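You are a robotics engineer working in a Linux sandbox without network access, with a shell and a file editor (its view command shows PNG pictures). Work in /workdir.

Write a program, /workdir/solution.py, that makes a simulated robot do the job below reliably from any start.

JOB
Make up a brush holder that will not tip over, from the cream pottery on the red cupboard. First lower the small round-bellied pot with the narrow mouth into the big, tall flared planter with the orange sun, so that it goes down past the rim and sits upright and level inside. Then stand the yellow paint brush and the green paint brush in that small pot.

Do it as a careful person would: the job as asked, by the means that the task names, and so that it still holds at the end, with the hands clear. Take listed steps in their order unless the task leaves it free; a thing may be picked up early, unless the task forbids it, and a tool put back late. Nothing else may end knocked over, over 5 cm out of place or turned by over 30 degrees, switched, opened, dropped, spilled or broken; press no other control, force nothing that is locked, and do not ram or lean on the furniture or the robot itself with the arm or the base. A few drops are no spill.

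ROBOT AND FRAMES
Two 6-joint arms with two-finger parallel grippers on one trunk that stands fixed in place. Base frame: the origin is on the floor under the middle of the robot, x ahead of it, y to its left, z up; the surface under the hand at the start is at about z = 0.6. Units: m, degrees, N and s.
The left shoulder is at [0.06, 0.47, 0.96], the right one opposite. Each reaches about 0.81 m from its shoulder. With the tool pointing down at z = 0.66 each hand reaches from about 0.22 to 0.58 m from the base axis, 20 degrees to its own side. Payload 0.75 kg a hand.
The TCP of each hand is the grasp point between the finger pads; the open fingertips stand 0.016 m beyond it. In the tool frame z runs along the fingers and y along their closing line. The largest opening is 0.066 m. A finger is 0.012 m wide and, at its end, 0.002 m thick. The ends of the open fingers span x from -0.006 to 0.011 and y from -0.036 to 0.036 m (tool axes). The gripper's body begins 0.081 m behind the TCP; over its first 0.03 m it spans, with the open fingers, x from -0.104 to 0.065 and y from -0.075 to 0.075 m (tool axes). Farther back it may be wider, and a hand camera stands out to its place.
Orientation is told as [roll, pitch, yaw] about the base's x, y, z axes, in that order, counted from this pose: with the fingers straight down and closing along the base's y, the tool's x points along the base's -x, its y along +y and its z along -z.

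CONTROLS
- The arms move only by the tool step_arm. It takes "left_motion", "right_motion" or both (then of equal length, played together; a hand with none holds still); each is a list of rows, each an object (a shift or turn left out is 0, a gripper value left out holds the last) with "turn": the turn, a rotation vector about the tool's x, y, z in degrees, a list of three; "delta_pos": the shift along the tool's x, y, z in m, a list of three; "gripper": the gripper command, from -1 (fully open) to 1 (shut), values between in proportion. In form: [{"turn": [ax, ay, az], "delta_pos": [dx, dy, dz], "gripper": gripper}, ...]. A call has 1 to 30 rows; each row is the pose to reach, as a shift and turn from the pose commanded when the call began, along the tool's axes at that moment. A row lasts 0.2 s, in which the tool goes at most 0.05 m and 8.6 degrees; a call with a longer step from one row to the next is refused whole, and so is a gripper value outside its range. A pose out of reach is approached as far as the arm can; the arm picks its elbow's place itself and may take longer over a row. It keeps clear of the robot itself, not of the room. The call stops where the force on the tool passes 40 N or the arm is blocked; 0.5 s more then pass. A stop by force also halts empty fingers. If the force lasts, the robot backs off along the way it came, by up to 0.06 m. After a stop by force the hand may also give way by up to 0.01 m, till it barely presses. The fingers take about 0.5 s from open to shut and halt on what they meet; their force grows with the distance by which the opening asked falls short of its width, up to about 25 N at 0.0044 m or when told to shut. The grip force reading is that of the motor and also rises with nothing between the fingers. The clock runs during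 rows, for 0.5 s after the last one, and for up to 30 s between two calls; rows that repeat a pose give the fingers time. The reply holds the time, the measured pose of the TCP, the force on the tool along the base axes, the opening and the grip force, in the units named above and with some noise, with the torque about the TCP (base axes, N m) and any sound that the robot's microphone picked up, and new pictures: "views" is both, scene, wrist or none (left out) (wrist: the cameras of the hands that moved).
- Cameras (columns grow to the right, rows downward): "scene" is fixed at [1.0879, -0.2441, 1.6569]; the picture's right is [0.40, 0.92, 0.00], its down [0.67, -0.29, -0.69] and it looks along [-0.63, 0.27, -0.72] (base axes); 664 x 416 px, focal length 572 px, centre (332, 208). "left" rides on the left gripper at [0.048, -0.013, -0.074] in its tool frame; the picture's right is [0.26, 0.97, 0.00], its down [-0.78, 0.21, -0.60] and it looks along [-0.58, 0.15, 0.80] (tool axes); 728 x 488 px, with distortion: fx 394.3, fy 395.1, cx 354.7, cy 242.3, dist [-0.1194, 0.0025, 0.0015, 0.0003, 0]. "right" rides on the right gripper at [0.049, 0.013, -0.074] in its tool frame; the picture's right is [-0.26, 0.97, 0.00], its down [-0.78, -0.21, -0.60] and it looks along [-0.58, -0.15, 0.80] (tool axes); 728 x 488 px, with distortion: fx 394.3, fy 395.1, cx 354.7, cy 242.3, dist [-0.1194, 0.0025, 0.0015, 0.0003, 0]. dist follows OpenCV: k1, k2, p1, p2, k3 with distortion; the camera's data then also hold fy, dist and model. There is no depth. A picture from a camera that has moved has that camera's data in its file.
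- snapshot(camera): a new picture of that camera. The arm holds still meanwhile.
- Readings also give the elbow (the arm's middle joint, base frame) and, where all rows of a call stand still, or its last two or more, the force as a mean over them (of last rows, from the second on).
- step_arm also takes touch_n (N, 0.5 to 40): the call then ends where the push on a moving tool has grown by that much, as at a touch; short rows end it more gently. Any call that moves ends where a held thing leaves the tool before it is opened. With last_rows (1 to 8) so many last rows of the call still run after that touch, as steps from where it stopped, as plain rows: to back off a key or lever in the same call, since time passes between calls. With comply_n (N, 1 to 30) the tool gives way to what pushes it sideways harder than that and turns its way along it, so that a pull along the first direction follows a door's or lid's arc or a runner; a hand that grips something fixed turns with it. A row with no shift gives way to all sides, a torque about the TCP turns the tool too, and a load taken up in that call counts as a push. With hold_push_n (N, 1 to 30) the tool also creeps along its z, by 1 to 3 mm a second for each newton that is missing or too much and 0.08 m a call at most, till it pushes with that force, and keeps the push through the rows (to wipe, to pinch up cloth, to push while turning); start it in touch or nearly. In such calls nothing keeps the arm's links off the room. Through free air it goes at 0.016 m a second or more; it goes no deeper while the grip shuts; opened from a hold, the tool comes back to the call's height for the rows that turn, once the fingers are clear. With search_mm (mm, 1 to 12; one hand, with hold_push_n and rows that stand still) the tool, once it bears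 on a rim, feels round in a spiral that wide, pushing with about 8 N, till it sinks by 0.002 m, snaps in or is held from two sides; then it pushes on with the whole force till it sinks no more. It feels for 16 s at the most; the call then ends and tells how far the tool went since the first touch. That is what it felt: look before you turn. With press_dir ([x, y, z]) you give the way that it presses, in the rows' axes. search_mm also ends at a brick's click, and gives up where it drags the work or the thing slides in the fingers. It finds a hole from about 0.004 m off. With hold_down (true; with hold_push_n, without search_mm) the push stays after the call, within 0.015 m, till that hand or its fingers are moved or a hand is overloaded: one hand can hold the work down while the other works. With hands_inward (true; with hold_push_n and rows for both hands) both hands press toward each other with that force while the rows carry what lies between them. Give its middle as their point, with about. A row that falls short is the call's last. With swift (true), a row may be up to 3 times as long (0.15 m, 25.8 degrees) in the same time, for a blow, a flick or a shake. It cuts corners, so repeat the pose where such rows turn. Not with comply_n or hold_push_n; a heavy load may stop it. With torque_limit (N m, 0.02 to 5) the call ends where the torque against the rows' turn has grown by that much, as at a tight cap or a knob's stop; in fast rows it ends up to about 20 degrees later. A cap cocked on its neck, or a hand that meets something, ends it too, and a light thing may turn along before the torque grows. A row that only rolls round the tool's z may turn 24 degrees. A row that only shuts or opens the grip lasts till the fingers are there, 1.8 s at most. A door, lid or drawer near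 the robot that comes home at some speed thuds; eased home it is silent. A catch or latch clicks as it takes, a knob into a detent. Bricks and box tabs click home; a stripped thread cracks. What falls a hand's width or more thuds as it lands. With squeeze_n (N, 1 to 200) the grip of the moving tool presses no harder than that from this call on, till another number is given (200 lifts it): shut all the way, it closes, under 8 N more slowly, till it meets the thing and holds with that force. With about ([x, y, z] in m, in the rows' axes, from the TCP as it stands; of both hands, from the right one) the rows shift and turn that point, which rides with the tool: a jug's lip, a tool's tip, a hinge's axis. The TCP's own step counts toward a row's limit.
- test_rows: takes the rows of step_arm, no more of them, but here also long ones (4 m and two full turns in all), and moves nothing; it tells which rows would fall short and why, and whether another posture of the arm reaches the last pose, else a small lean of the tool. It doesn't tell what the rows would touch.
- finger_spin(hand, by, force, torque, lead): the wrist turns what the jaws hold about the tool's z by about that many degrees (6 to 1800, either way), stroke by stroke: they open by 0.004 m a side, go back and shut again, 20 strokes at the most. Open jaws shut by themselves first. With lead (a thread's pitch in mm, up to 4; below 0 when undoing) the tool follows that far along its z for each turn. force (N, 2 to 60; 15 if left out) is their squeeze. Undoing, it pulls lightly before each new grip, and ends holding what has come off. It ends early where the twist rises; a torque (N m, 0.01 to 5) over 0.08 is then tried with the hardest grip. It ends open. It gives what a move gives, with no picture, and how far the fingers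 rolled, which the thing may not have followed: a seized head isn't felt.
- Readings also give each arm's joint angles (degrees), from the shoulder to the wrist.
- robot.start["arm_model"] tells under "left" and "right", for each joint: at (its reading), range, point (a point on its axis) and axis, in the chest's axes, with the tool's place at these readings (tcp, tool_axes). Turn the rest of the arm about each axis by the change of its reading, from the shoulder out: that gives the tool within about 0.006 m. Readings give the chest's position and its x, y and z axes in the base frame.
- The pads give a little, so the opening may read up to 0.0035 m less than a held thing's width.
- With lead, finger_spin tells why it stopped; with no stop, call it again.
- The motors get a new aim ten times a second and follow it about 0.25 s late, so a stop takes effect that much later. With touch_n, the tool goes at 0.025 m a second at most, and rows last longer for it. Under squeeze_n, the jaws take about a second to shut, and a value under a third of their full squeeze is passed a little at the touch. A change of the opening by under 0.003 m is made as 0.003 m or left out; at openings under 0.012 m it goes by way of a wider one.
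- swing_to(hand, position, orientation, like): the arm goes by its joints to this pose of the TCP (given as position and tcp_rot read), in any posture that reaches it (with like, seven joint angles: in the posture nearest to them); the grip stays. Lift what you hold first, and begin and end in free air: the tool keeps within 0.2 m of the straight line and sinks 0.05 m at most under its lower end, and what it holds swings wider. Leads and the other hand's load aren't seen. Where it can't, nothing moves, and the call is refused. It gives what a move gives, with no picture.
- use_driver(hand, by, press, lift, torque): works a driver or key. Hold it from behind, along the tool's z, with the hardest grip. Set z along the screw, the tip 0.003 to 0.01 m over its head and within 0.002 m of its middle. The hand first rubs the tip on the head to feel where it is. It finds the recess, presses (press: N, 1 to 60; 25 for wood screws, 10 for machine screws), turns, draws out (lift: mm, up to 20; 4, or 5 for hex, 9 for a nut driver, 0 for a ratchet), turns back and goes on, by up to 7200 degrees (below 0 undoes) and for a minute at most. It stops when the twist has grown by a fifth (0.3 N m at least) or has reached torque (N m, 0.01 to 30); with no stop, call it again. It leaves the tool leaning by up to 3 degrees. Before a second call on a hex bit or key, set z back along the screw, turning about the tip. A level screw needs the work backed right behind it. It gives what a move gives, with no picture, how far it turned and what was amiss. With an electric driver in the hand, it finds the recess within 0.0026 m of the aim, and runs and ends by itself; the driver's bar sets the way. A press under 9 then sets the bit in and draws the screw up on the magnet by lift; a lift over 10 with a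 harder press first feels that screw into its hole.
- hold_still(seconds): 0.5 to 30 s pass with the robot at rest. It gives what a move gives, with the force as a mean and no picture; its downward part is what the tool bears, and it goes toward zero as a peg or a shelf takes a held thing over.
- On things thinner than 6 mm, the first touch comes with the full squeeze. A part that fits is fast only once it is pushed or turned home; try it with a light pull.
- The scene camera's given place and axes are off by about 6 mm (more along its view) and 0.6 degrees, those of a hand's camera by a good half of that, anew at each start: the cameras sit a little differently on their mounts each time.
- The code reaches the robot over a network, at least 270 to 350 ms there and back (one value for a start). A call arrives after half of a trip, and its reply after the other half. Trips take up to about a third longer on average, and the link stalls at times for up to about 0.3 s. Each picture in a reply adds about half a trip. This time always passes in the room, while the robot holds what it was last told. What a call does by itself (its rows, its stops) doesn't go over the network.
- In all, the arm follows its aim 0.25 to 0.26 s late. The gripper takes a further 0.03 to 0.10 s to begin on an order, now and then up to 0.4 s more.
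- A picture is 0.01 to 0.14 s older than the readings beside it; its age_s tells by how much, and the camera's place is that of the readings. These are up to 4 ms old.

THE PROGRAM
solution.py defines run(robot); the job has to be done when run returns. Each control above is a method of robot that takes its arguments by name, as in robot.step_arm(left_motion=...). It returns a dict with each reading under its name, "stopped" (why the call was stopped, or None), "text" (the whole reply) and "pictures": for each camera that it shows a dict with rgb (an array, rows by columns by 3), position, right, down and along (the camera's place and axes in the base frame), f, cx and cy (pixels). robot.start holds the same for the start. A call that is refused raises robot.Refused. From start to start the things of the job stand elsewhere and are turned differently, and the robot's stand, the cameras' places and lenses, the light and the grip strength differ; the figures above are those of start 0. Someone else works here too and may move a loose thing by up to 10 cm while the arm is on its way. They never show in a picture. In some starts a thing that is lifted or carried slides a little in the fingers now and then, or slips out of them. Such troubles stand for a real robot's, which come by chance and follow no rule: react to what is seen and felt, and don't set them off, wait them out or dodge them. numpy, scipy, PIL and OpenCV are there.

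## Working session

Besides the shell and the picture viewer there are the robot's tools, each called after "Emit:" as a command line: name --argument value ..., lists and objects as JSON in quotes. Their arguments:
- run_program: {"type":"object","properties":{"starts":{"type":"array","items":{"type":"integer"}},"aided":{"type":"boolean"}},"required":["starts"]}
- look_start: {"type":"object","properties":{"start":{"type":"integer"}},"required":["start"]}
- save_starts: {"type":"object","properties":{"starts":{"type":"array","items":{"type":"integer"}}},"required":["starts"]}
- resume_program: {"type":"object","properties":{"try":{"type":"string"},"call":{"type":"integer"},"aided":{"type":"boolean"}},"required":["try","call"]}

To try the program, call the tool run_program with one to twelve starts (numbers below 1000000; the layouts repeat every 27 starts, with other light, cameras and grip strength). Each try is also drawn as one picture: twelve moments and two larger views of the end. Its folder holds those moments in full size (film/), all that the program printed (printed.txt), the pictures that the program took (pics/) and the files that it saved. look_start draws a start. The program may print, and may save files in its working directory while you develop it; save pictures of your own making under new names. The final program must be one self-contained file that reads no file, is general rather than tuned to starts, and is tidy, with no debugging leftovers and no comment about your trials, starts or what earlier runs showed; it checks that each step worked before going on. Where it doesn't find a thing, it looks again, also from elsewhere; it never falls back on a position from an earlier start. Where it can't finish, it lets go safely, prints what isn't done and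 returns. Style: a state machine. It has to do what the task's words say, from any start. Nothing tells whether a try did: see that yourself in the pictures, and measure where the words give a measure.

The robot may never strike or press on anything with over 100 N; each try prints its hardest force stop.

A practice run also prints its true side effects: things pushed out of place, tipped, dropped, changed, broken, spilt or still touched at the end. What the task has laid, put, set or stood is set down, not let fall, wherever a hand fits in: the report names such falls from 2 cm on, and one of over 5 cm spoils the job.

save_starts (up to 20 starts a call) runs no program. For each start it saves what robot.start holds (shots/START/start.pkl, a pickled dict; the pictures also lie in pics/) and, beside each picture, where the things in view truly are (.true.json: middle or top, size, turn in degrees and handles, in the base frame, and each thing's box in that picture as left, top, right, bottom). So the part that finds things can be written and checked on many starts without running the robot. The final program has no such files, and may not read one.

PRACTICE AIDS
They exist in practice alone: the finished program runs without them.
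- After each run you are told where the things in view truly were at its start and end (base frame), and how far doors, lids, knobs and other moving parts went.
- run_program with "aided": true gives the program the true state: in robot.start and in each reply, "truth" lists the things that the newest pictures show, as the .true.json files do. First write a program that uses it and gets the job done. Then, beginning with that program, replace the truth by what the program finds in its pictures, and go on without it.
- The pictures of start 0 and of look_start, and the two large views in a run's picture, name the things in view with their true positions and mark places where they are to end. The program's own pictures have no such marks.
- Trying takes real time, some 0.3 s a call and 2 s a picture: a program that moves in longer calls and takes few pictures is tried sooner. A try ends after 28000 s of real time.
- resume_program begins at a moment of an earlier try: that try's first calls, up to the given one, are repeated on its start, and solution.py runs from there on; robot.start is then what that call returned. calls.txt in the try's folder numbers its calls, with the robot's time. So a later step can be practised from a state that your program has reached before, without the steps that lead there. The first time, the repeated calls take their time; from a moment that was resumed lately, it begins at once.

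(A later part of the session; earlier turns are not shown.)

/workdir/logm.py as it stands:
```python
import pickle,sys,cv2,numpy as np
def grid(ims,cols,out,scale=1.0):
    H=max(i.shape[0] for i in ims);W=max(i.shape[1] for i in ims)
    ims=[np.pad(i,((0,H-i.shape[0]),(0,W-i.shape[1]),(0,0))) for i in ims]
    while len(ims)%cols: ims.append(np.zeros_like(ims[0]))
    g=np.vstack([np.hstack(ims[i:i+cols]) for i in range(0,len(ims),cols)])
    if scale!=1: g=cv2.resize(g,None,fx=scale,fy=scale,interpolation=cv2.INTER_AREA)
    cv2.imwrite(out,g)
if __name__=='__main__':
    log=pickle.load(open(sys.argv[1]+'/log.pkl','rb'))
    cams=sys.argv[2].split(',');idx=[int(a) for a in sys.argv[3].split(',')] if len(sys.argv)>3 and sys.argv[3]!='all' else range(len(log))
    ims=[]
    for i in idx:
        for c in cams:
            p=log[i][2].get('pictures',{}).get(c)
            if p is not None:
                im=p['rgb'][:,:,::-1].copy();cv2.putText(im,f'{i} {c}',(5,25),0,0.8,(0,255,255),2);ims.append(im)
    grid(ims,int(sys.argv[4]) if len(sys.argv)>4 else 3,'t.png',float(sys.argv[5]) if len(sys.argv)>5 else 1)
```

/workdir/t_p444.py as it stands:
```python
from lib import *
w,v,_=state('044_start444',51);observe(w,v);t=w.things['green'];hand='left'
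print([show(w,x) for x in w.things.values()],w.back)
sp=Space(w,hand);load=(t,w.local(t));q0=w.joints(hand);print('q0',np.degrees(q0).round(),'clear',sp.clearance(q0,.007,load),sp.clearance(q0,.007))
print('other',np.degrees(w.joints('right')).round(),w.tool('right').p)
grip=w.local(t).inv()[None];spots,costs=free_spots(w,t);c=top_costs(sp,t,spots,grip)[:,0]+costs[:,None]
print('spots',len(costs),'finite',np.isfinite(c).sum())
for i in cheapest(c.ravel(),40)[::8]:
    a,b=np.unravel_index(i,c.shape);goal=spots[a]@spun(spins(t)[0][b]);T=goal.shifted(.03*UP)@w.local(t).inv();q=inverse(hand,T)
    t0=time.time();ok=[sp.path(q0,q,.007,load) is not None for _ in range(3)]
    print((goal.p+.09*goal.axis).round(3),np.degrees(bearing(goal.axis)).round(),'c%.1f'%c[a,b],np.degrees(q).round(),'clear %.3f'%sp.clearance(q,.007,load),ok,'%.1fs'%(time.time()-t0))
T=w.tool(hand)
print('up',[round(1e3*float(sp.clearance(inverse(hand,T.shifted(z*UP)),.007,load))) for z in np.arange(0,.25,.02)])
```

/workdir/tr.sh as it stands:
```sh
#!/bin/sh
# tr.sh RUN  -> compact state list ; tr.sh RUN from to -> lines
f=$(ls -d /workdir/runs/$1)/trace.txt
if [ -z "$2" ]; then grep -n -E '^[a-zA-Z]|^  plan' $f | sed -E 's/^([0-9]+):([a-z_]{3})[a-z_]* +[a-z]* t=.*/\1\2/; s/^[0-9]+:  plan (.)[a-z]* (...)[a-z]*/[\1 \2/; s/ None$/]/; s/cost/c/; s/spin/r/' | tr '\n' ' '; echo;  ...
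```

```bash
cd /workdir && cat src/f_space.py src/g_plan.py
```

```text
# ---------------------------------------------------------------- free space and paths

Q_LOW = np.array([-150, -90, -62, -150, 14, -168]) * DEG
Q_HIGH = np.array([150, 69, 78, 150, 118, 168]) * DEG
Q_STOP = np.array([179, 69.8, 90, 179, 127, 179]) * DEG
REACH = np.array([0.5, 0.5, 0.4, 0.2, 0.25, 0.12])   # about how far the hand goes for a radian of each joint
TIP_SPHERES, FINGER_SPHERES = 4, 16
CLUTTER = 0.015                    # height of flat things, such as keys, that may lie on the top


def hand_spheres(hand, width):
    """Spheres that fill the gripper in the tool's frame: fingertips first, then fingers, then the rest."""
    finger = [(0.003, 0.002, 0.012, 0.005), (0.002, 0.004, 0.002, 0.007),
              (0.006, 0.008, -0.012, 0.008), (-0.006, 0.008, -0.012, 0.008),
              (0.013, 0.010, -0.028, 0.010), (-0.013, 0.010, -0.028, 0.010),
              (0.018, 0.011, -0.046, 0.012), (-0.018, 0.011, -0.046, 0.012),
              (0.012, 0.016, -0.068, 0.016), (-0.012, 0.016, -0.068, 0.016)]
    rows = [(x, side * (width / 2 + y), z, r) for x, y, z, r in finger for side in (1, -1)]
    rows += [(x, y, -0.093, 0.016) for x in (-0.015, 0.015) for y in (-0.061, -0.03, 0, 0.03, 0.061)]
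    rows += [(-0.083, 0, -0.108, 0.031), (-0.045, 0, -0.115, 0.02),
             (0.053, -0.013 if hand == "left" else 0.013, -0.081, 0.014),
             (0, 0, -0.125, 0.035), (0, 0, -0.16, 0.04), (0, 0, -0.2, 0.042)]
    rows = np.array(rows)
    return rows[:, :3], rows[:, 3]


def arm_spheres(hand, q, width):
    elbow, wrist, tool = forward(hand, q)
    centres, radii = hand_spheres(hand, width)
    f, g = np.linspace(0, 0.83, 6)[:, None], np.array([0.5, 0.75])[:, None]
    fore = elbow[..., None, :] * (1 - f) + wrist[..., None, :] * f
    upper = SHOULDER[hand] * (1 - g) + elbow[..., None, :] * g
    return (np.concatenate([tool.apply(centres), fore, upper], -2),
            np.r_[radii, 0.05, 0.045, 0.04, 0.035, 0.035, 0.04, 0.05, 0.05])


def corner_gap(a, b):
    """Distance from a solid quadrant, given the distances beyond its two faces."""
    return np.hypot(np.maximum(a, 0), np.maximum(b, 0)) + np.minimum(np.maximum(a, b), 0)


class Space:
    """What one arm must keep clear of, as the world is estimated now."""

    def __init__(self, world, hand, without=None, other_arm=True):
        self.world, self.hand = world, hand
        self.things = [(t, world.where(t).inv()) for t in world.things.values()
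                       if t.known and t.hand is None and t is not without]
        self.offsets = world.x[world.at[hand, "joints"]]
        self.other = None
        if other_arm:
            other = other_hand(hand)
            centres, radii = arm_spheres(other, world.joints(other), world.readings[other].width)
            keep = np.r_[0:FINGER_SPHERES:3, FINGER_SPHERES:len(radii)]
            self.other = centres[keep], radii[keep] + 0.015

    def slack(self, q):
        """How far joint vectors are from the nearest limit; NaN counts as beyond it."""
        motor = np.nan_to_num(q - self.offsets, nan=9)
        return np.minimum(motor - Q_LOW, Q_HIGH - motor)

    def clearance(self, q, width, load=None, touch=()):
        """Least gap for each joint vector. The fingers may meet what is in `touch`; `load` is (thing, pose)."""
        points, radii = arm_spheres(self.hand, q, width)
        links = np.arange(len(radii) - 8, len(radii))
        if load:
            centres, sizes = load[0].spheres()
            points = np.concatenate([points, (tool_at(self.hand, q) @ load[1]).apply(centres)], -2)
            radii = np.r_[radii, sizes]
        x, y, z = np.moveaxis(points, -1, 0)
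        gap = z - TOP
        gap[..., FINGER_SPHERES:links[-1]] -= CLUTTER
        if "top" in touch:
            gap[..., :TIP_SPHERES] = 1
        beam = corner_gap(x - BEAM_FRONT, np.maximum(BEAM_Z[0] - z, z - BEAM_Z[1]))
        gap = np.minimum(gap, np.maximum(beam, np.abs(y) - BEAM_SIDE))
        tower = corner_gap(np.hypot(x - SHOULDER["left"][0], np.abs(y) - SHOULDER["left"][1]) - 0.09, z - 1.0)
        tower[..., links] = 1
        gap = np.minimum(gap, np.minimum(tower, self.world.beyond_lost(points)))
        if self.world.back:
            depth = self.world.back[1] - points @ self.world.back[0] - 0.015
            gap = np.minimum(gap, np.minimum(corner_gap(depth, SHELF_Z[0] - z), depth + WALL_GAP))
        for thing, into in self.things:
            apart = thing.gap(points @ into.R.T + into.p)
            if thing in touch:
                apart[..., :FINGER_SPHERES] = 1
            gap = np.minimum(gap, apart)
        if self.other:
            centres, sizes = self.other
            squares = (points ** 2).sum(-1)[..., None] - 2 * points @ centres.T + (centres ** 2).sum(-1)
            gap = np.minimum(gap, (np.sqrt(np.maximum(squares, 0)) - sizes).min(-1))
        return (gap - radii).min(-1)

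    def cost(self, stages, least=0.002):
        """Cost of passing through stages (poses, width, load, touch) of one shape; inf where it cannot be done."""
        shape = stages[0][0].shape
        index, total, first = np.arange(int(np.prod(shape))), 0, None
        joints = []
        for poses, *_ in stages:
            q = inverse(self.hand, Pose(poses.p.reshape(-1, 3)[index], poses.R.reshape(-1, 3, 3)[index]))
            slack = self.slack(q)
            first = q if first is None else first
            keep = (slack.min(-1) > 0) & (np.abs(q - first).max(-1) < 50 * DEG)
            total = np.maximum(total, (ramp(slack, np.array([8, 6, 14, 40, 16, 20]) * DEG, 0) ** 2).sum(-1))[keep]
            index, first, joints = index[keep], first[keep], [j[keep] for j in joints + [q]]
        tight = np.ones(len(index))
        for q, (_, *rest) in zip(joints, stages):
            live = np.flatnonzero(tight > least)
            for part in np.array_split(live, len(live) // 3000 + 1):
                tight[part] = np.minimum(tight[part], self.clearance(q[part], *rest))
        costs = np.full(int(np.prod(shape)), np.inf)
        costs[index] = np.where(tight > least, total + 3 * ramp(tight, 0.022, 0) ** 2, np.inf)
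        return costs.reshape(shape)

    def hazard(self, q, load):
        """How much harm it would do to lose the load at these joint vectors: high up, near an edge, over pottery."""
        thing, pose = load[0], tool_at(self.hand, q) @ load[1]
        middle = pose.p + pose.axis * thing.height / 2
        harm = ((middle[..., 2] - TOP) / 0.12) ** 2 + 5 * ramp(self.world.inset(middle), 0.1, 0)
        for other, into in self.things:
            if isinstance(other, Vessel) and other.on_top:
                harm += 2 * ramp(length((middle @ into.R.T + into.p)[..., :2]) - other.radius, 0.06, 0)
        return harm + (15 * (1 - pose.axis[..., 2]) if isinstance(thing, Vessel) else 0)

    def waypoints(self, start, goal, spread):
        """Random joint vectors near the way between two others, drawn both by the joints and by the tool's pose."""
        random, count = self.world.random, 300
        shares = np.clip(random.uniform(-0.3, 1.3, (3, count, 1)), 0, 1)
        noise = spread * random.uniform(0.1, 1, (count, 1)) * random.standard_normal((count, 6))
        detour = (noise * [18, 18, 18, 10, 18, 10] - [0, 7 * spread, 0, 0, 0, 0]) * DEG
        by_joints = start + shares[0] * (goal - start) + detour
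        a, b = tool_at(self.hand, start), tool_at(self.hand, goal)
        places = a.p + (b.p - a.p) * np.concatenate([shares[0], shares[0], shares[1]], 1) + 0.07 * noise[:, :3]
        by_tool = inverse(self.hand, Pose(places, a.toward(b, (shares[0] + shares[2])[:, 0] / 2).R))
        return random.permutation(np.vstack([by_joints, by_tool]))

    def path(self, start, goal, width, load=None):
        """Joint vectors that lead from start to goal through free air, or None."""
        ends = np.array([start, goal])
        tips, gaps = tool_at(self.hand, ends).p, self.clearance(ends, width, load)

        def free(q):
            away = length(tool_at(self.hand, q).p[:, None] - tips)
            return self.clearance(q, width, load) > np.minimum((gaps - 0.003 + 0.2 * away).min(1), 0.025)

        def passable(a, b):
            steps = int(np.abs((b - a) * REACH).sum() / 0.012) + 2
            return free(np.linspace(a, b, steps)).all()

        def best_route(nodes):
            nodes = nodes[self.slack(nodes).min(1) > 0]
            nodes = np.vstack([ends, nodes[free(nodes)][:160]])
            costs = length((nodes[:, None] - nodes) * REACH)
            if load:
                harm = self.hazard(nodes, load)
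                costs *= 0.3 + (harm[:, None] + harm + 4 * self.hazard((nodes[:, None] + nodes) / 2, load)) / 6
            route = lazy_route(costs + 0.06, lambda i, j: passable(nodes[i], nodes[j]))
            return None if route is None else nodes[route[1:]]

        if not load and passable(start, goal):
            return ends[1:]
        for spread in (0.5, 1, 1.6):
            route = best_route(self.waypoints(start, goal, spread))
            if route is not None:
                break
        for spread in (5 * DEG, 2.5 * DEG):
            if load and route is not None and len(route) > 1:
                near = np.tile(route[:-1], (80, 1))
                near[len(route) - 1:] += spread * self.world.random.standard_normal(near[len(route) - 1:].shape)
                better = best_route(near)
                route = route if better is None else better
        return route


def lazy_route(costs, passable):
    """The cheapest route from node 0 to node 1, or None; only edges that it would use are tested."""
    checked = set()
    for _ in range(300):
        before = dijkstra(costs, indices=1, return_predecessors=True)[1]
        if before[0] < 0:
            break
        route = [0]
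        while route[-1] != 1:
            route.append(before[route[-1]])
        blocked = next((edge for edge in zip(route, route[1:]) if edge not in checked and not passable(*edge)), None)
        if blocked is None:
            return route
        checked.update(zip(route, route[1:route.index(blocked[1])]))
        costs[blocked] = costs[blocked[::-1]] = 0
    return None


# ---------------------------------------------------------------- choice of hand, grip and place

POT_OPEN, POT_LOOSE, BRUSH_OPEN = 0.034, 0.018, 0.032
POT_LEAN = 19 * DEG                # how the pot's wall leans in at the rim
TIP_CORNERS = np.array([[0.0076, 0, 0.0175], [-0.0021, 0, 0.0168]])
RELAY_COST = 2.5
SLIDES = (0.022, 0.036)            # how far the planter may be slid to make room

# `relay` is where the thing is to rest on the top if it cannot go straight to its goal.
Plan = namedtuple("Plan", "hand thing grip spin relay cost push", defaults=[False])


def spun(angle):
    return Pose(np.zeros(3), axis_rot(2, angle))


def backed(poses, distance):
    return poses.shifted(-distance * poses.axis)


def is_pottery(thing):
    return isinstance(thing, Vessel)


def lies_flat(thing):
    return not is_pottery(thing) and thing.inside is None


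def lies_tipped(thing):
    return is_pottery(thing) and thing.on_top and is_tipped(thing.pose)


def opening(thing):
    if is_pottery(thing):
        return POT_LOOSE if thing.inside else POT_OPEN
    return BRUSH_OPEN


def grips(thing):
    """Tool poses in the thing's frame with their costs, and whether each will do for the last step."""
    if is_pottery(thing):
        widest = 49 if lies_tipped(thing) else 28
        pitch, side = grid(np.arange(-widest, widest + 1, 7) * DEG, [0, np.pi])
        lean = POT_LEAN if thing.name == "pot" else -10 * DEG
        R = axis_rot(1, np.pi - lean) @ axis_rot(2, side + np.pi / 2) @ axis_rot(1, pitch)
        depth = 0.003 - 0.007 * ramp(np.abs(pitch), 28 * DEG, 49 * DEG)      # a slanted finger would ride on the rim
        p = np.c_[thing.radii[-1] - WALL / 2 + depth * np.sin(lean), 0 * depth, thing.height - depth]
        return Pose(p, R), (pitch / (25 * DEG)) ** 2, np.abs(pitch) < 30 * DEG
    station, pitch, flip = grid([0.03, 0.055, 0.08, 0.105, 0.122, 0.14], np.arange(-35, 36, 10) * DEG, [0, np.pi])
    R = axis_rot(1, np.pi / 2 + pitch) @ axis_rot(2, flip + np.pi)
    depth = (TIP_CORNERS @ np.swapaxes(R, 1, 2))[..., 0]
    overlap = 2 * Brush.RADIUS if thing.inside else Brush.RADIUS
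    along = (depth.max(1) - overlap - 0.003 * R[:, 0, 0]) / R[:, 0, 2]
    held = np.stack([np.full_like(along, 0.003), 0 * along, along], -1)
    poses = Pose(station[:, None] * UP - (R @ held[..., None])[..., 0], R)
    costs = ((station - 0.118) / 0.07) ** 2 + (pitch / (38 * DEG)) ** 4 + 0.2 * (flip > 0)
    return poses, costs, (station > 0.1) & (flip == 0)


def spins(thing, step=10):
    """Turns about the thing's own axis that leave it as it is, and what they cost."""
    if is_pottery(thing):
        angles = np.arange(0, 360, step) * DEG
        return angles, 0 * angles
    if thing.inside and step <= 10:
        angles = np.arange(-105, 106, 15) * DEG
        return angles, (angles / (70 * DEG)) ** 2
    angles = np.array([0, -10, 10, -19, 19, -27, 27, -30, 30, -34, 34] if step <= 10 else [0, -12, 12]) * DEG
    return angles, (angles / (16 * DEG)) ** 2 + (angles / (28 * DEG)) ** 10


def resting(thing, pose):
    """The pose of a thing at rest, with a brush's spin set to zero."""
    return pose if is_pottery(thing) else pointing(pose.p, pose.axis)


def hover(thing, tools):
    """Where the open hand waits above a grip."""
    return tools.shifted(way_up(tools)) if lies_flat(thing) else backed(tools, 0.055)


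def way_up(tools):
    """The shift that takes the hand off the top: straight up or, close to the beam, out from under it."""
    return 0.055 * UP + ramp(tools.p[..., :1], BEAM_FRONT + 0.08, BEAM_FRONT + 0.04) * [0.04, 0, -0.027]


def top_stages(thing, tools):
    touch = (thing, "top")
    return [(tools, opening(thing), None, touch), (hover(thing, tools), opening(thing), None, ()),
            (tools.shifted(0.55 * way_up(tools)), 0.008, None, touch)]


def goal_vessel(world, thing):
    return world.things["planter" if is_pottery(thing) else "pot"]


def goal_poses(world, thing):
    """Poses in which the thing may be let go at the end, and what they cost."""
    vessel = goal_vessel(world, thing)
    floor = world.where(vessel).p + FLOOR * UP
    if is_pottery(thing):          # a pot that has sagged in the fingers may touch down a little askew
        lean, toward, spin = grid(np.array([0, 3, 6] if thing.hand else [0]) * DEG, np.arange(0, 360, 45) * DEG,
                                  spins(thing)[0])
        R, keep = rot(lean[:, None] * heading(toward)) @ axis_rot(2, spin), (lean > 0) | (toward == 0)
        middle = floor + (POT_MIDDLE + thing.radii[0] * np.sin(lean))[:, None] * UP
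        return Pose(middle - POT_MIDDLE * R[..., 2], R)[keep], lean[keep] / (2 * DEG)
    toward, lean, aside, spin = grid(np.arange(0, 360, 15) * DEG, np.array([12, 22, 30]) * DEG, [0, -0.012, 0.012],
                                     np.arange(-120, 121, 30) * DEG)
    ahead = np.sqrt((vessel.mouth - 0.011) ** 2 - aside ** 2) - (vessel.height - FLOOR) * np.tan(lean)
    foot = ahead[:, None] * heading(toward) + aside[:, None] * heading(toward + np.pi / 2) + 0.004 * UP
    poses = Pose(floor + foot, axis_rot(2, toward) @ axis_rot(1, lean) @ axis_rot(2, spin + np.pi))
    costs = 0.3 * ((lean - 19 * DEG) / (12 * DEG)) ** 2 + 0.15 * (aside != 0)
    if any(isinstance(t, Brush) and t.inside for t in world.things.values()):
        return poses, costs
    keep = aside == 0              # the first brush had better lean away from where the hands come from
    return poses[keep], (costs + 1.5 * ramp(np.abs(spin), 90 * DEG, 20 * DEG))[keep]


def goal_rise(world, thing, poses):
    """The shift from goal poses to where the thing waits over the vessel's middle, clear of the planter."""
    return (world.where(goal_vessel(world, thing)).p - poses.p) * [1, 1, 0] + 0.125 * UP


def goal_costs(space, thing, poses, grip):
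    """Cost of each goal pose with each grip, as grips by poses. Plans keep a margin that a held thing may use up."""
    spare = 0.003 * (thing.hand is not None)
    tools, rise = poses[None] @ grip[:, None], goal_rise(space.world, thing, poses)
    if is_pottery(thing):
        return space.cost([(tools, POT_LOOSE, None, ()), (tools.shifted(rise), 0.006, None, ()),
                           (backed(tools, 0.03), POT_LOOSE, None, ())], least=-0.001 - spare)
    costs = space.cost([(tools, BRUSH_OPEN, None, ()), (tools.shifted(rise), 0.008, None, ()),
                        (tools.shifted(0.2 * rise), 0.008, None, ()), (tools.shifted(0.45 * rise), 0.008, None, ()),
                        (backed(tools, 0.06), BRUSH_OPEN, None, ())], least=0.002 - spare)
    shaft = np.concatenate([poses.shifted(k * rise).apply(thing.spheres()[0]) for k in np.arange(0, 0.9, 0.06)], 1)
    for other, into in space.things:
        if not is_pottery(other):
            costs += 2 * ramp(other.gap(shaft @ into.R.T + into.p).min(1) - Brush.RADIUS, 0.008, -0.004)
    return costs


def footprint(thing, poses):
    if is_pottery(thing):
        return poses.apply(np.vstack([thing.rings[5, ::4], [0, 0, 0]]))
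    return poses.apply(np.array([(0, y, s) for s in np.arange(0, 0.181, 0.02) for y in (-0.012, 0.012)]))


def room_on_top(world, thing, poses):
    """How far the thing, standing in each of these poses, is from the top's edges and the other things."""
    points = footprint(thing, poses)
    room = world.inset(points).min(1)
    for other in world.things.values():
        if other.known and other.on_top and other is not thing:
            if is_pottery(other):
                gap = length((points - world.middle(other))[..., :2]) - other.radius
            else:
                gap = other.gap(world.where(other).inv().apply(points * [1, 1, 0] + TOP * UP))
            room = np.minimum(room, gap.min(1))
    return room


def free_spots(world, thing):
    """Poses on the bare top in which the thing can be set down for another grip, and what they cost."""
    spots, here = top_points(0.025).reshape(-1, 3), world.middle(thing)
    spots = spots[(world.inset(spots) > 0.03) & (length((spots - here)[:, :2]) < 0.45)]
    if is_pottery(thing):
        poses, margin = Pose(spots, np.eye(3)), 0.012
    else:
        i, angle = grid(np.arange(len(spots)), np.arange(0, 360, 30) * DEG)
        poses, margin = lying(spots[i], angle), 0.008
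    points, room = footprint(thing, poses), room_on_top(world, thing, poses)
    covered_by_it = (length((points - here)[..., :2]) < 0.06) & thing.on_top
    keep = (room > margin) & (world.is_bare(points) | covered_by_it).all(1)
    return poses[keep], ramp(room[keep], margin + 0.025, margin)


def top_costs(space, thing, poses, grip, step=10):
    """Cost of each grip with each spin for a thing that rests in these poses, as poses by grips by spins."""
    angles, costs = spins(thing, step)
    tools = poses[:, None, None] @ spun(angles)[None, None] @ grip[None, :, None]
    return space.cost(top_stages(thing, tools), -0.001 if thing.inside else 0.002) + costs


def pick_costs(world, thing, hand, avoid=()):
    """Cost of taking the thing where it is, as grips by spins. `avoid` lists (hand, tool pose) that failed."""
    grip, grip_costs, _ = grips(thing)
    here = resting(thing, world.where(thing))
    costs = top_costs(Space(world, hand, other_arm=False), thing, here[None], grip)[0] + grip_costs[:, None]
    tools = here @ spun(spins(thing)[0])[None] @ grip[:, None]
    for tried in (pose for tried_hand, pose in avoid if tried_hand == hand):
        costs += 2 * ramp(length(tools.p - tried.p) / 0.04 + length(tools.R - tried.R).sum(-1) / 1.5, 1, 0)
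    return costs


def finish_costs(world, thing, hand):
    """Cost of bringing the thing to its goal with each grip."""
    grip, _, final = grips(thing)
    goals, extra = goal_poses(world, thing)
    costs = np.full(len(final), np.inf)
    costs[final] = (goal_costs(Space(world, hand, thing, other_arm=False), thing, goals, grip[final]) + extra).min(1)
    return costs


def choose_plan(world, thing, avoid=(), misfits=()):
    """The cheapest way to get a thing to its goal, if need be by setting it down on the way.

    `misfits` lists the pushes that were made and the plans whose grip turned out not to suit the goal.
    """
    (grip, grip_costs, _), angles = grips(thing), spins(thing)[0]
    picks = {hand: pick_costs(world, thing, hand, avoid) for hand in HANDS}
    finish = {hand: finish_costs(world, thing, hand) for hand in HANDS}
    for plan in misfits:
        finish[plan.hand] += 2 * (length(grip.R - plan.grip.R).sum(-1) < 0.01)
    plans = []
    for hand in HANDS:
        total = picks[hand] + finish[hand][:, None]
        g, s = np.unravel_index(total.argmin(), total.shape)
        plans.append(Plan(hand, thing, grip[g], angles[s], None, total[g, s]))
    if min(plan.cost for plan in plans) > RELAY_COST + 1:
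        spots, spot_costs = free_spots(world, thing)
        spaces = {hand: Space(world, hand, without=thing, other_arm=False) for hand in HANDS}
        onward = np.full(len(spot_costs), np.inf)
        for hand in HANDS:
            good = cheapest(finish[hand] + grip_costs, 6)
            costs = top_costs(spaces[hand], thing, spots, grip[good], 20).min(2) + (finish[hand] + grip_costs)[good]
            onward = np.minimum(onward, costs.min(1, initial=np.inf))
        near = cheapest(onward + spot_costs, 400)
        for hand in HANDS:
            good = cheapest(picks[hand].min(1), 24)
            total = top_costs(spaces[hand], thing, spots[near], grip[good], 20).min(2) + picks[hand].min(1)[good] \
                + (onward + spot_costs)[near, None] + RELAY_COST
            if total.size:
                i, g = np.unravel_index(total.argmin(), total.shape)
                plans.append(Plan(hand, thing, grip[good[g]], angles[picks[hand][good[g]].argmin()],
                                  spots[near[i]], total[i, g]))
    if lies_tipped(thing):
        plans.append(choose_push(world, 3 * sum(plan.push for plan in misfits)))
    return best_plan(plans)


def hardship(world, things):
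    """How hard it is to pick up the things and to bring the first to its goal, with the best hand for each."""
    costs = [min(pick_costs(world, thing, hand).min() for hand in HANDS) for thing in things]
    costs.append(min((finish_costs(world, things[0], hand) + grips(things[0])[1]).min() for hand in HANDS))
    return np.minimum(costs, 15).sum()


def choose_slide(world, things, moved):
    """A plan that slides the planter a little, if that makes it much easier to deal with the things."""
    planter = world.things["planter"]
    (grip, grip_costs, _), angles, here = grips(planter), spins(planter)[0], world.where(planter)
    ways, distances = grid(np.arange(0, 360, 30) * DEG, SLIDES)
    shifts = distances[:, None] * heading(ways)
    spots = here.shifted(shifts)
    leading = spots.p[:, None] + planter.radii[0] * heading(ways[:, None] + np.linspace(-1, 1, 9))
    extra = 40 * distances + 3 * (1 - world.is_bare(leading).mean(1))
    extra[(room_on_top(world, planter, spots) < 0) | (length(shifts + moved) > SLIDES[-1] + 0.002)] = np.inf
    offsets = angles - ways[:, None]
    extra = (extra[:, None] + 8 * np.sin(offsets) ** 2 + (np.cos(offsets) < 0))[:, None] + grip_costs[:, None]
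    load = [planter] + world.contents(planter)
    best = Plan(None, planter, None, None, None, hardship(world, things) - 1)
    starts = {hand: top_costs(Space(world, hand, other_arm=False), planter, here[None], grip)[0] for hand in HANDS}
    for i in np.flatnonzero(np.isfinite(extra).any((1, 2))):
        poses = [t.pose for t in load]
        for thing in load:
            thing.pose = thing.pose.shifted(shifts[i])
        after = hardship(world, things)
        for hand in HANDS:
            there = top_costs(Space(world, hand, other_arm=False), planter, spots[i][None], grip)[0]
            costs = after + extra[i] + (starts[hand] + there) / 2
            g, s = np.unravel_index(costs.argmin(), costs.shape)
            if costs[g, s] < best.cost:
                best = Plan(hand, planter, grip[g], angles[s], spots[i], costs[g, s])
        for thing, pose in zip(load, poses):
            thing.pose = pose
    return best if best.hand else None


def righting_stroke(pose):
    """For a pot on its side: the way of a push on the top of its rim, and where the pot then stands.

    The fingers rise faster than the rim, so that their friction lifts it instead of holding it down.
    """
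    ahead = heading(bearing(pose.axis))
    pivot = pose.apply(np.array([[0.03, 0, 0]]))[0] * [1, 1, 0] + TOP * UP
    angles = np.array([tilt(pose), 52 * DEG, 26 * DEG]) - 39 * DEG
    rim = 0.103 * np.c_[np.sin(angles), np.cos(angles)]
    way = pivot + (rim + [[0.026, -0.009], [0.008, 0.003], [0.006, 0.004]]) @ [ahead, UP]
    return way, Pose(pivot - 0.03 * ahead, np.eye(3))


def choose_push(world, handicap):
    """A plan that tips the fallen pot back onto its base with the fingertips, or None."""
    pot, pose = world.things["pot"], world.where(world.things["pot"])
    way, upright = righting_stroke(pose)
    room = room_on_top(world, pot, upright[None])[0]
    if world.inset(upright.p) < 0.035 or room < -0.028:
        return None
    pitch, roll, flip = grid(np.arange(-27, 37, 9) * DEG, np.arange(-24, 25, 8) * DEG, [0, np.pi])
    R = axis_rot(2, bearing(pose.axis)) @ axis_rot(1, np.pi + pitch) @ axis_rot(0, roll) @ axis_rot(2, flip)
    tools, plans = Pose(way[0], R), []
    extra = ((pitch - 9 * DEG) / (24 * DEG)) ** 2 + (roll / (16 * DEG)) ** 2 + handicap
    extra += 10 * ramp(room, -0.008, -0.028) + 6 * (1 - world.is_bare(footprint(pot, upright)).mean())
    for hand in HANDS:
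        costs = extra + Space(world, hand, other_arm=False).cost(top_stages(pot, tools))
        costs += Space(world, hand, pot, other_arm=False).cost([(Pose(p, R), POT_OPEN, None, ()) for p in way])
        plans += [Plan(hand, pot, pose.inv() @ tools[i], 0, upright, costs[i], True) for i in cheapest(costs, 1)]
    return best_plan(plans)


def best_plan(plans):
    return min((plan for plan in plans if plan and np.isfinite(plan.cost)), key=lambda plan: plan.cost, default=None)


def cheapest(costs, count):
    order = np.argsort(costs)[:count]
    return order[np.isfinite(costs[order])]


def choose_view(world, hand, targets, steep=False, avoid=()):
    """A posture from which the hand's camera sees the target points, not from the places in `avoid`, or None."""
    random, count = world.random, 4000
    space, centre = Space(world, hand), targets.mean(0)
    size = length(targets - centre).max()
    slant = np.sqrt(random.uniform(0, 1, count)) * (30 if steep else 50) * DEG
    R = axis_rot(2, random.uniform(-np.pi, np.pi, count)) @ axis_rot(1, np.pi - slant) \
        @ axis_rot(2, random.uniform(-np.pi, np.pi, count))
    distance = random.uniform(0.16, 0.34, count) + size
    cameras = Pose(centre - distance[:, None] * R[..., 2], R @ axis_rot(0, -10 * DEG))
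    q = inverse(hand, cameras @ world.mounts[hand].inv())
    keep = np.flatnonzero(space.slack(q).min(1) > 4 * DEG)[:500]
    keep = keep[space.clearance(q[keep], FULL_OPEN) > 0.04]
    costs = slant[keep] / 0.5 + distance[keep] / 0.25 + length((q[keep] - world.joints(hand)) * REACH) / 0.35
    for eye in avoid:
        costs += 3 * ramp(length(cameras.p[keep] - eye), 0.12, 0.03)
    best = [(cost + 4 * world.hidden(targets, cameras.p[i]).mean(), i)
            for cost, i in sorted(zip(costs, keep))[:40]]
    return q[min(best)[1]] if best else None


def choose_park(world, hand, eye):
    """A posture over the beam that leaves the top to the other arm and to the scene camera at `eye`."""
    side, space = 1 if hand == "left" else -1, Space(world, hand)
    waist, shoulder, elbow = grid(np.arange(-90, 91, 15) * DEG, np.array([-60, -45, -30]) * DEG,
                                  np.array([25, 40, 55]) * DEG)
    q = np.stack([waist, shoulder, elbow, 0 * waist, np.minimum(80 * DEG - shoulder - elbow, 100 * DEG), 0 * waist], -1)
    points, radii = arm_spheres(hand, q, FULL_OPEN)
    costs = length((q - world.joints(hand)) * REACH) - 4 * np.minimum((side * points[..., 1]).min(1), 0.3)
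    for thing in world.things.values():
        if thing.known:
            ray = unit(world.where(thing).p - eye)
            miss = length(np.cross(points - eye, ray)) - radii
            costs += (0.3 if thing.name in ("bowl", "cup") else 1) * ramp(miss.min(1), 0.06, 0)
    costs[space.clearance(q, FULL_OPEN) < 0.04] = np.inf
    return [q[i] for i in cheapest(costs, 4)]
```

```bash
cd /workdir && ./tr.sh 044_start444 | tail -70 | cut -c1-220; cat src/h_arm.py
```

```text
1sur 8dec 9loo 13dec [l pot g14 r240 c3.4] 15app 19gra 22lif 26car 31low 38rel 41ins 48dec 49loo 54dec [r yel s141 p25 r10 c2.2] 56app 60gra 65lif 69car 74low 81rel 83ins 93dec 94loo 100dec [l pla g-7 r250 c5.6 [388.  14


# ---------------------------------------------------------------- moving an arm

LIGHT_SQUEEZE, FULL_SQUEEZE = 7, 200
FIRM_GRIP = 16                     # a grip force below this is not the fingers' full strength


class Setback(Exception):
    """A step did not go as planned."""


class Arm:
    """Moves one arm along joint paths and makes up for the lag that friction leaves in its joints."""

    def __init__(self, robot, world, hand):
        self.robot, self.world, self.hand = robot, world, hand
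        self.command = world.readings[hand].q
        self.way = np.zeros(6)              # the way that each joint last went
        self.learned = np.zeros((2, 6))     # further lag when going up and going down
        self.grip_force = 0

    @property
    def width(self):
        return self.world.readings[self.hand].width

    @property
    def tool(self):
        return self.world.tool(self.hand)

    def lag(self, q, way):
        """The reading less the command, once the joints have come to rest after going these ways."""
        reach = length((forward(self.hand, q)[1] - SHOULDER[self.hand])[:2])
        rising = np.array([-0.12, -0.3, -0.7, -0.15, 0.55, -0.1]) * DEG + self.learned[0]
        falling = np.array([0.14, 0.2 + 3.2 * reach, 0.1, 0.1, 0.8, 0.25]) * DEG + self.learned[1]
        return np.where(way > 0, rising, np.where(way < 0, falling, 0))

    def send(self, commands, width=None, **options):
        """Plays rows through these joint commands, with one opening or a run of them; returns the last reply."""
        gaps = [] if width is None else np.atleast_1d(width)
        commands = commands + commands[-1:] * (len(gaps) - len(commands))
        for first in range(0, len(commands), 30):
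            batch = np.array(commands[first:first + 30])
            steps = tool_at(self.hand, self.command).inv() @ tool_at(self.hand, batch)
            rows = [{"delta_pos": p.tolist(), "turn": turn.tolist()} for p, turn in zip(steps.p, rotvec(steps.R) / DEG)]
            for row, gap in zip(rows, gaps[first:]):
                row["gripper"] = float(np.clip(1 - 2 * gap / FULL_OPEN, -1, 1))
            try:
                reply = self.robot.step_arm(**{self.hand + "_motion": rows}, **options)
            except self.robot.Refused as refusal:
                raise Setback(f"a move was refused ({refusal})")
            self.note(reply)
            self.command = batch[-1]
            if reply["stopped"] or "as far as the arm can" in reply["text"]:
                self.resync()
            if reply["stopped"]:
                raise Setback(f"the {self.hand} arm {reply['stopped']}")
        return reply

    def note(self, reply):
        self.grip_force = reply[self.hand + "_grip_force"]
        for hand in HANDS:
            self.world.note_reading(hand, read_arm(hand, reply))

    def resync(self):
        """Rows count from the commanded pose; where that is not known, sets it to where the arm is."""
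        reading = self.world.readings[self.hand]
        self.command, self.way = reading.q - [0, 0.4 * DEG, 0, 0, 0, 0], np.zeros(6)
        pose = tool_at(self.hand, self.command)
        angles = Rotation.from_matrix(pose.R @ DOWN_POSE).as_euler("xyz", degrees=True)
        try:
            self.note(self.robot.swing_to(hand=self.hand, position=pose.p.tolist(), orientation=angles.tolist(),
                                          like=list(reading.angles)))
        except self.robot.Refused:
            self.command = reading.q

    def rest(self, width=None, rows=1, **options):
        return self.send([self.command] * rows, width, **options)

    def shut(self):
        """Closes the fingers in small steps, so that they do not jolt what they touch."""
        self.rest(np.r_[np.arange(self.width - 0.006, 0.007, -0.006), 0, 0])
        self.firm_up()

    def scoop(self, goal):
        """Shuts slanted fingers on the top: the hand sinks so that the lower tip stays down, and they touch lightly."""
        self.line(goal, 0.0015, np.linspace(self.width, 0.012, 6)[1:], free=False)
        self.rest(0, rows=6, squeeze_n=LIGHT_SQUEEZE)
        self.rest(0, rows=3, squeeze_n=FULL_SQUEEZE)

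    def firm_up(self):
        """Fingers that have halted with little force press harder only on a fresh order to shut."""
        if self.grip_force < FIRM_GRIP and self.width > 0.004:
            self.rest([0.004, 0.004, 0, 0, 0, 0], squeeze_n=FULL_SQUEEZE)

    def follow(self, legs, step=0.04, width=None, free=True, **options):
        """Goes through legs of true joint vectors, `step` metres a row, with a short halt after each."""
        start = here = self.world.readings[self.hand].q
        last, commands, travel = self.command, [], np.zeros(6)
        for leg in legs:
            corners = [last]
            for there in self.world.motor_joints(self.hand, np.array(leg)):
                change = there - here
                way = np.where(np.abs(change) > 0.06 * DEG, np.sign(change), self.way)
                travel = np.where(way == self.way, travel, 0) + np.abs(change)
                corners += [here - self.lag(here, way), there - self.lag(there, way)]
                here, self.way = there, way
            corners = list(np.minimum(corners, Q_STOP))
            fine = np.vstack([np.linspace(a, b, int(np.abs(b - a).max() / (0.3 * DEG)) + 2)[:-1]
                              for a, b in zip(corners, corners[1:])] + corners[-1:])
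            tools = tool_at(self.hand, fine)
            turns = length(rotvec((tools[:-1].inv() @ tools[1:]).R))
            need = np.maximum(length(np.diff(tools.p, axis=0)) / step, turns / min(7 * DEG, 5 * step))
            clock = np.r_[0, np.cumsum(np.maximum(need, np.abs(np.diff(fine, axis=0)).max(1) / (9 * DEG)) + 1e-9)]
            ticks = np.linspace(0, clock[-1], int(clock[-1]) + 2)[1:]
            last = corners[-1]
            commands += list(np.stack([np.interp(ticks, clock, column) for column in fine.T], -1)) + [last]
        self.send(commands, width, **options)
        if free:
            q = self.world.readings[self.hand].q
            surprise = np.clip(q - here, -2 * DEG, 2 * DEG) * np.where(travel > 0.5 * DEG, 0.8, 0.5)
            self.learned += surprise * np.where([self.way >= 0, self.way <= 0], 1, 0.4)

    def line(self, goal, step=0.015, width=None, free=True, **options):
        """Goes straight to a true tool pose."""
        start = self.tool
        count = int(length(goal.p - start.p) / 0.015 + length(rotvec(goal.R @ start.R.T)) / (5 * DEG)) + 1
        q = inverse(self.hand, start.toward(goal, np.arange(1, count + 1) / count))
        here = self.world.joints(self.hand)
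        slack = Space(self.world, self.hand, other_arm=False).slack
        allowed = np.minimum(slack(here), 0) - np.array([10, 2, 10, 15, 7, 5]) * DEG
        if not (slack(q) > allowed).all() or np.abs(np.diff(np.vstack([here, q]), axis=0)).max() > 40 * DEG:
            raise Setback(f"a straight move is out of the {self.hand} arm's reach")
        self.follow([q], step, width, free, **options)

    def trim(self, goal, within=0.0035):
        """Closes what is left of the gap to a true tool pose."""
        for _ in range(2):
            if length(goal.p - self.tool.p) + 0.06 * length(rotvec(goal.R @ self.tool.R.T)) < within:
                return
            self.line(goal)

    def travel(self, goal, width=None, load=None):
        """Goes through free air to a true joint vector; tells whether there was a path."""
        space = Space(self.world, self.hand)
        path = space.path(self.world.joints(self.hand), goal, max(self.width, width or 0), load)
        if path is not None:
            self.follow([[q] for q in path], 0.02 if load else 0.04, width)
        return path is not None
```

```bash
cd /workdir && time python3 t_p444.py; cat lib.py; cat t_plan.py
```

```text
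['pot@[399,140,607]t4', 'pla[391,143,600]t0', 'bow[593,-54,600]t0', 'cup[658,-202,600]t0', 'yel@[364,135,688]t37y-173', 'gre*[551,170,644]t88y-49'] (array([ 0.711,  0.703, -0.   ]), np.float64(0.5830047808678017))
q0 [ -24.   60.  -15.  -25.   37. -138.] clear 0.027092509648096126 0.027092509648096126
other [ 29. -32.  26.   0.  85.  -1.] [ 0.259 -0.357  1.083]
spots 1032 finite 1097
[0.325 0.35  0.604] 180.0 c0.1 [-19.  47.  21.  -8.  34. -12.] clear 0.021 [False, False, False] 5.6s
[0.35  0.35  0.604] 150.0 c0.1 [-24.  50.  14.   2.  40.   4.] clear 0.030 [False, False, False] 5.4s
[0.275 0.325 0.604] 180.0 c0.1 [-26.  45.  29. -13.  28. -14.] clear 0.030 [False, False, False] 6.0s
[0.275 0.4   0.604] 150.0 c0.3 [-21.  44.  35.   5.  25.   4.] clear 0.030 [False, False, False] 6.6s
[0.275 0.4   0.604] 120.0 c0.4 [-29.  44.  38.  19.  21.  13.] clear 0.030 [False, False, False] 7.3s
up [27, 26, 22, 16, 10, -3, -9, -23, -26, -26, -26, -26, -26]
"""dev helpers: load the sources as one module, truth, overlays"""
import glob,pickle,json,sys,time
import numpy as np,cv2
np.set_printoptions(suppress=True,linewidth=200,precision=3)
exec(compile(''.join(open(f).read() for f in sorted(glob.glob('/workdir/src/[a-y]_*.py'))),'/workdir/all.py','exec'))
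open('/workdir/all.py','w').write(''.join(open(f).read() for f in sorted(glob.glob('/workdir/src/[a-y]_*.py'))))
from logm import grid as montage
NAMES={'pot':'sun pinch pot','planter':'sun planter','bowl':'sun bowl','cup':'doodled cup'}
def truth(s):
    out={};br=[]
    for s2 in [s]+list(range(s%27,208,27)):
      for c in('scene','left','right'):
        try: th=json.load(open(f'/workdir/shots/{s2}/pics/000_{c}.true.json'))['things']
        except FileNotFoundError: continue
        for t in th:
            for n,k in NAMES.items():
                if t['name']==k and n not in out: out[n]=np.array(t.get('centre',t.get('top')))
            if t['name']=='paint brush' and not any(length(np.array(t['centre'])-b[0])<.01 for b in br): br.append((np.array(t['centre']),np.radians(t['yaw'])))
            if t['name']=='key bunch':
                n=heading(np.radians(t['yaw']+70));out['back']=(n,n@np.array(t['centre'])+.283);out['keys']=np.array(t['centre'])
    br.sort(key=lambda b:b[0]@out['back'][0] if 'back' in out else b[0][0]+b[0][1])
    for n,b in zip(('yellow','green'),br): out[n]=b
    return out
def overlay(world,view,rgb):
    im=(255*(rgb[:,:,::-1]/255.)**.75).astype('u1').copy()
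    things=[t for t in world.things.values() if t.known]
    if view.camera!='scene': things.append(world.fingers[view.camera])
    for thing,f,u,ok,scale,J in world.gather(view,things,world.x):
        for p,o in zip(u,ok):
            if o: cv2.circle(im,(int(round(p[0]*8)),int(round(p[1]*8))),8 if len(u)>2 else 20,(255,255,0) if thing.name in('pot','yellow') else (255,0,255) if thing.name=='green' else (0,255,0),-1 if len(u)>2 else 1,cv2.LINE_AA,3)
    return im
def errors(world,T):
    o={}
    for n,t in world.things.items():
        if n not in T: continue
        if not t.known: o[n]=None;continue
        P=world.where(t)
        if isinstance(t,Vessel): o[n]=np.round(1e3*(P.p-T[n])[:2]).astype(int).tolist()
        else: o[n]=np.round(np.r_[1e3*(P.p+.09*P.axis-T[n][0])[:2],(np.degrees(np.arctan2(P.axis[1],P.axis[0])-T[n][1])+180)%360-180]).astype(int).tolist()
    return o
_RUNS={}
def load_run(r):
    if r not in _RUNS:
        d=glob.glob(f'/workdir/runs/{r}')[0];_RUNS.clear();_RUNS[r]=(pickle.load(open(d+'/log.pkl','rb')),pickle.load(open(d+'/states.pkl','rb')))
    return _RUNS[r]
def state(r,n):
    """world before observe n, its view, rgb"""
    L,S=load_run(r);s=S[n];w=World();w.x,w.P,w.back,w.bare=s['x'].copy(),s['P'].copy(),s['back'],s['bare'].copy()
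    w.readings={h:Reading(q,Pose(p,R),wd,a) for h,(q,p,R,wd,a) in s['readings'].items()};w.mounts={h:Pose(*m) for h,m in s['mounts'].items()}
    for k,(p,R,h,i) in s['things'].items():t=w.things[k];t.pose,t.hand,t.inside=Pose(p,R),h,i and w.things[i]
    w.back_seen=()
    return (w,)+view_of(r,n,w)
def view_of(r,n,w):
    L,S=load_run(r);s=S[n];p=dict(L[s['call']][2]['pictures'][s['camera']]);p['rgb']=cv2.imdecode(p['rgb'],1)
    return View(s['camera'],p,{h:Reading(q,Pose(pp,R),wd,a) for h,(q,pp,R,wd,a) in s['readings'].items()}),p['rgb']
def show(w,t):
    if not t.known:return t.name[:3]+'?'
    P=w.where(t);c=P.p if is_pottery(t) else P.p+.09*P.axis
    return t.name[:3]+('*' if t.hand else '@' if t.inside else '')+str(np.round(1e3*c).astype(int).tolist()).replace(' ','')+'t%.0f'%np.degrees(tilt(P))+('' if is_pottery(t) else 'y%.0f'%np.degrees(np.arctan2(P.axis[1],P.axis[0])))
def crop(w,v,im,thing,size=.11,px=300):
    c=w.camera(v).inv().apply(w.where(thing,v).p[None]+.09*UP);u=v.pixels(c)[0];k=px/(2*size*v.f[0]/c[0,2])
    return cv2.warpAffine(im,np.array([[k,0,px/2-k*u[0]],[0,k,px/2-k*u[1]]]),(px,px),flags=cv2.INTER_CUBIC)
from lib import *
def truth_world(s):
    T=truth(s);w=World();d=pickle.load(open(f'shots/{s}/start.pkl','rb'))
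    for h in HANDS:w.note_reading(h,read_arm(h,d))
    observe(w,View('scene',d['pictures']['scene'],w.readings))
    for h in HANDS:observe(w,View(h,d['pictures'][h],w.readings))
    if 'back' in T:w.back=T['back']
    for n,t in w.things.items():
        if n in T:w.put_on_top(t,Pose(T[n],np.eye(3)) if is_pottery(t) else lying(*T[n]),.002)
    w.bare|=length((CELLS-T.get('keys',CELLS[0,0]))[...,:2])>.14
    for h in HANDS:w.x[w.at[h,'joints']]=0
    return w
def desc(w,p):
    if p is None:return 'NONE'
    t=p.thing;g=p.grip
    if is_pottery(t):d='g%d'%round(np.degrees(np.arcsin(g.R[1,2])))
    else:d='s%d p%d r%d'%(1e3*g.apply(np.array([[.003,0,.013]]))[0,2],round(np.degrees(np.arcsin(-g.R[2,2]))),round(np.degrees(p.spin)))+('f' if g.R[2,0]<0 else '')
    return f"{p.hand[0]} {d} {p.cost:.1f}"+('' if p.relay is None else ' ->')
if __name__=='__main__':
  for s in (range(27) if len(sys.argv)<2 else map(int,sys.argv[1].split(','))):
    w=truth_world(s);out=[];moved=np.zeros(3);t0=time.time()
    for n in('pot','yellow','green'):
        t=w.things[n];o=[]
        for k in range(4):
            p=choose_plan(w,t)
            if p is None or p.cost>HARD_PLAN:
                p2=choose_slide(w,[t]+[w.things[m] for m in('yellow','green') if m!=n and not w.things[m].inside],moved)
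                if p2:
                    p=p2;d=p.relay.p-w.where(p.thing).p;moved=moved+d;o.append('SLIDE%s a%.0f'%(np.round(1e3*d[:2]),(np.degrees(p.spin-np.arctan2(d[1],d[0]))+180)%360-180))
                    for x in w.things.values():
                        if x.inside:x.pose=x.pose.shifted(d)
            o.append(desc(w,p))
            if p is None or p.relay is None:break
            w.put_on_top(p.thing,p.relay,.002)
        goals,c=goal_poses(w,t)
        if p is not None:
            c=goal_costs(Space(w,p.hand,without=t,other_arm=False),t,goals,p.grip[None])[0]+c;G=goals[c.argmin()];T=G@p.grip
            o[-1]+=' (%.1f'%c.min()+(')' if n=='pot' else ' l%.0f a%.0f)'%(np.degrees(np.arccos(G.axis[2])),(np.degrees(np.arctan2(G.axis[1],G.axis[0])-np.arctan2(T.axis[1],T.axis[0])))%360-180))
        G=goals[c.argmin()]
        if n!='pot':G=Pose(G.p,rot(5*DEG*unit(np.cross(UP,G.axis)))@G.R)
        w.put(t,G,[0,0,0],[0,0,0],None,goal_vessel(w,t));out.append(n[0].upper()+': '+' '.join(o))
    print(s,' | '.join(out),'%.0fs'%(time.time()-t0),flush=True)
real	0m31.617s
user	0m31.834s
sys	0m0.155s
```

```bash
cd /workdir && ./tr.sh 044_start444 | fold -w 220; cat tr.sh; grep -n "v5[0-9]\b" runs/044_start444/trace.txt | cut -c1-250 | head -20
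```

```text
1sur 8dec 9loo 13dec [l pot g14 r240 c3.4] 15app 19gra 22lif 26car 31low 38rel 41ins 48dec 49loo 54dec [r yel s141 p25 r10 c2.2] 56app 60gra 65lif 69car 74low 81rel 83ins 93dec 94loo 100dec [l pla g-7 r250 c5.6 [388.  14
0.1 600. ] 102app 106gra 110sli 114ins 123dec [l gre s55 p-15 r-10 c8.0 [465. 300. 604.] 125app 129gra 134lif 138car 139car 140car 141car 142car 143car 144car 145car 146:SETBACK the green brush cannot be brought anywhere
 147rec 152dec 153ins 162dec [l gre s30 p-15 r-19 c9.5 [440. 300. 604.] 164app 169gra 174lif 178car 179car 180car 181car 182car 183car 184car 188low 194rel 198dec [l gre s140 p5 r-19 c4.5] 200app 204gra 209lif 213car 218
low 225rel 227ins 238dec 239fin 
#!/bin/sh
# tr.sh RUN  -> compact state list ; tr.sh RUN from to -> lines
f=$(ls -d /workdir/runs/$1)/trace.txt
if [ -z "$2" ]; then grep -n -E '^[a-zA-Z]|^  plan' $f | sed -E 's/^([0-9]+):([a-z_]{3})[a-z_]* +[a-z]* t=.*/\1\2/; s/^[0-9]+:  plan (.)[a-z]* (...)[a-z]*/[\1 \2/; s/ None$/]/; s/cost/c/; s/spin/r/' | tr '\n' ' '; echo; else sed -n "$2,$3p" $f | sed -E 's/ +/ /g; s/\[ /[/g; s/legs1 //' | cut -c1-${4:-170}; fi
136:  v50 s pot@[399,140,607]t4 pla[391,143,600] yel@[364,136,688]t37y-173 gre*[552,169,644]t88y-49 pot46/48 pla37/51 yel11/11 gre18/18
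137:  v51 l pot@[399,140,607]t4 pla[391,143,600] yel@[364,135,688]t37y-173 gre*[551,170,644]t88y-49 pla18/47 gre12/13
150:  v52 s pot@[399,140,607]t4 pla[391,143,600] yel@[364,135,688]t37y-173 gre[537,157,604]t90y-49 pot45/48 pla40/51 yel11/11 gre18/18
151:  v53 l pot@[398,140,607]t4 pla[391,143,600] yel@[364,135,688]t37y-173 gre[537,157,604]t90y-49 pot24/46 pla31/102 yel0/10 gre15/15
155:  v54 s pot@[399,140,607]t4 pla[391,143,600] yel@[364,135,688]t37y-173 gre[537,157,604]t90y-49 pot46/48 pla40/51 yel11/11 gre18/18
156:  v55 l pot@[399,140,607]t4 pla[391,143,600] yel@[364,136,688]t37y-173 gre[537,157,604]t90y-49 pot44/48 pla115/140 yel16/18 gre18/18
159:  v56 s pot@[398,140,607]t4 pla[391,143,600] yel@[364,136,688]t37y-173 gre[537,157,604]t90y-49 pot46/48 pla40/51 yel11/11 gre18/18
160:  v57 l pot@[399,140,607]t4 pla[391,143,600] yel@[365,136,688]t37y-173 gre[537,157,604]t90y-49 pot46/48 pla80/97 yel16/18 gre18/18
166:  v58 s pot@[399,140,607]t4 pla[391,143,600] yel@[364,136,688]t37y-173 gre[537,157,604]t90y-49 pot46/48 pla41/51 yel11/11 gre18/18
167:  v59 l pot@[399,140,607]t4 pla[391,143,600] yel@[364,136,688]t37y-173 gre[537,156,604]t90y-49 pot4/14 pla27/81 yel0/4 gre8/9
```

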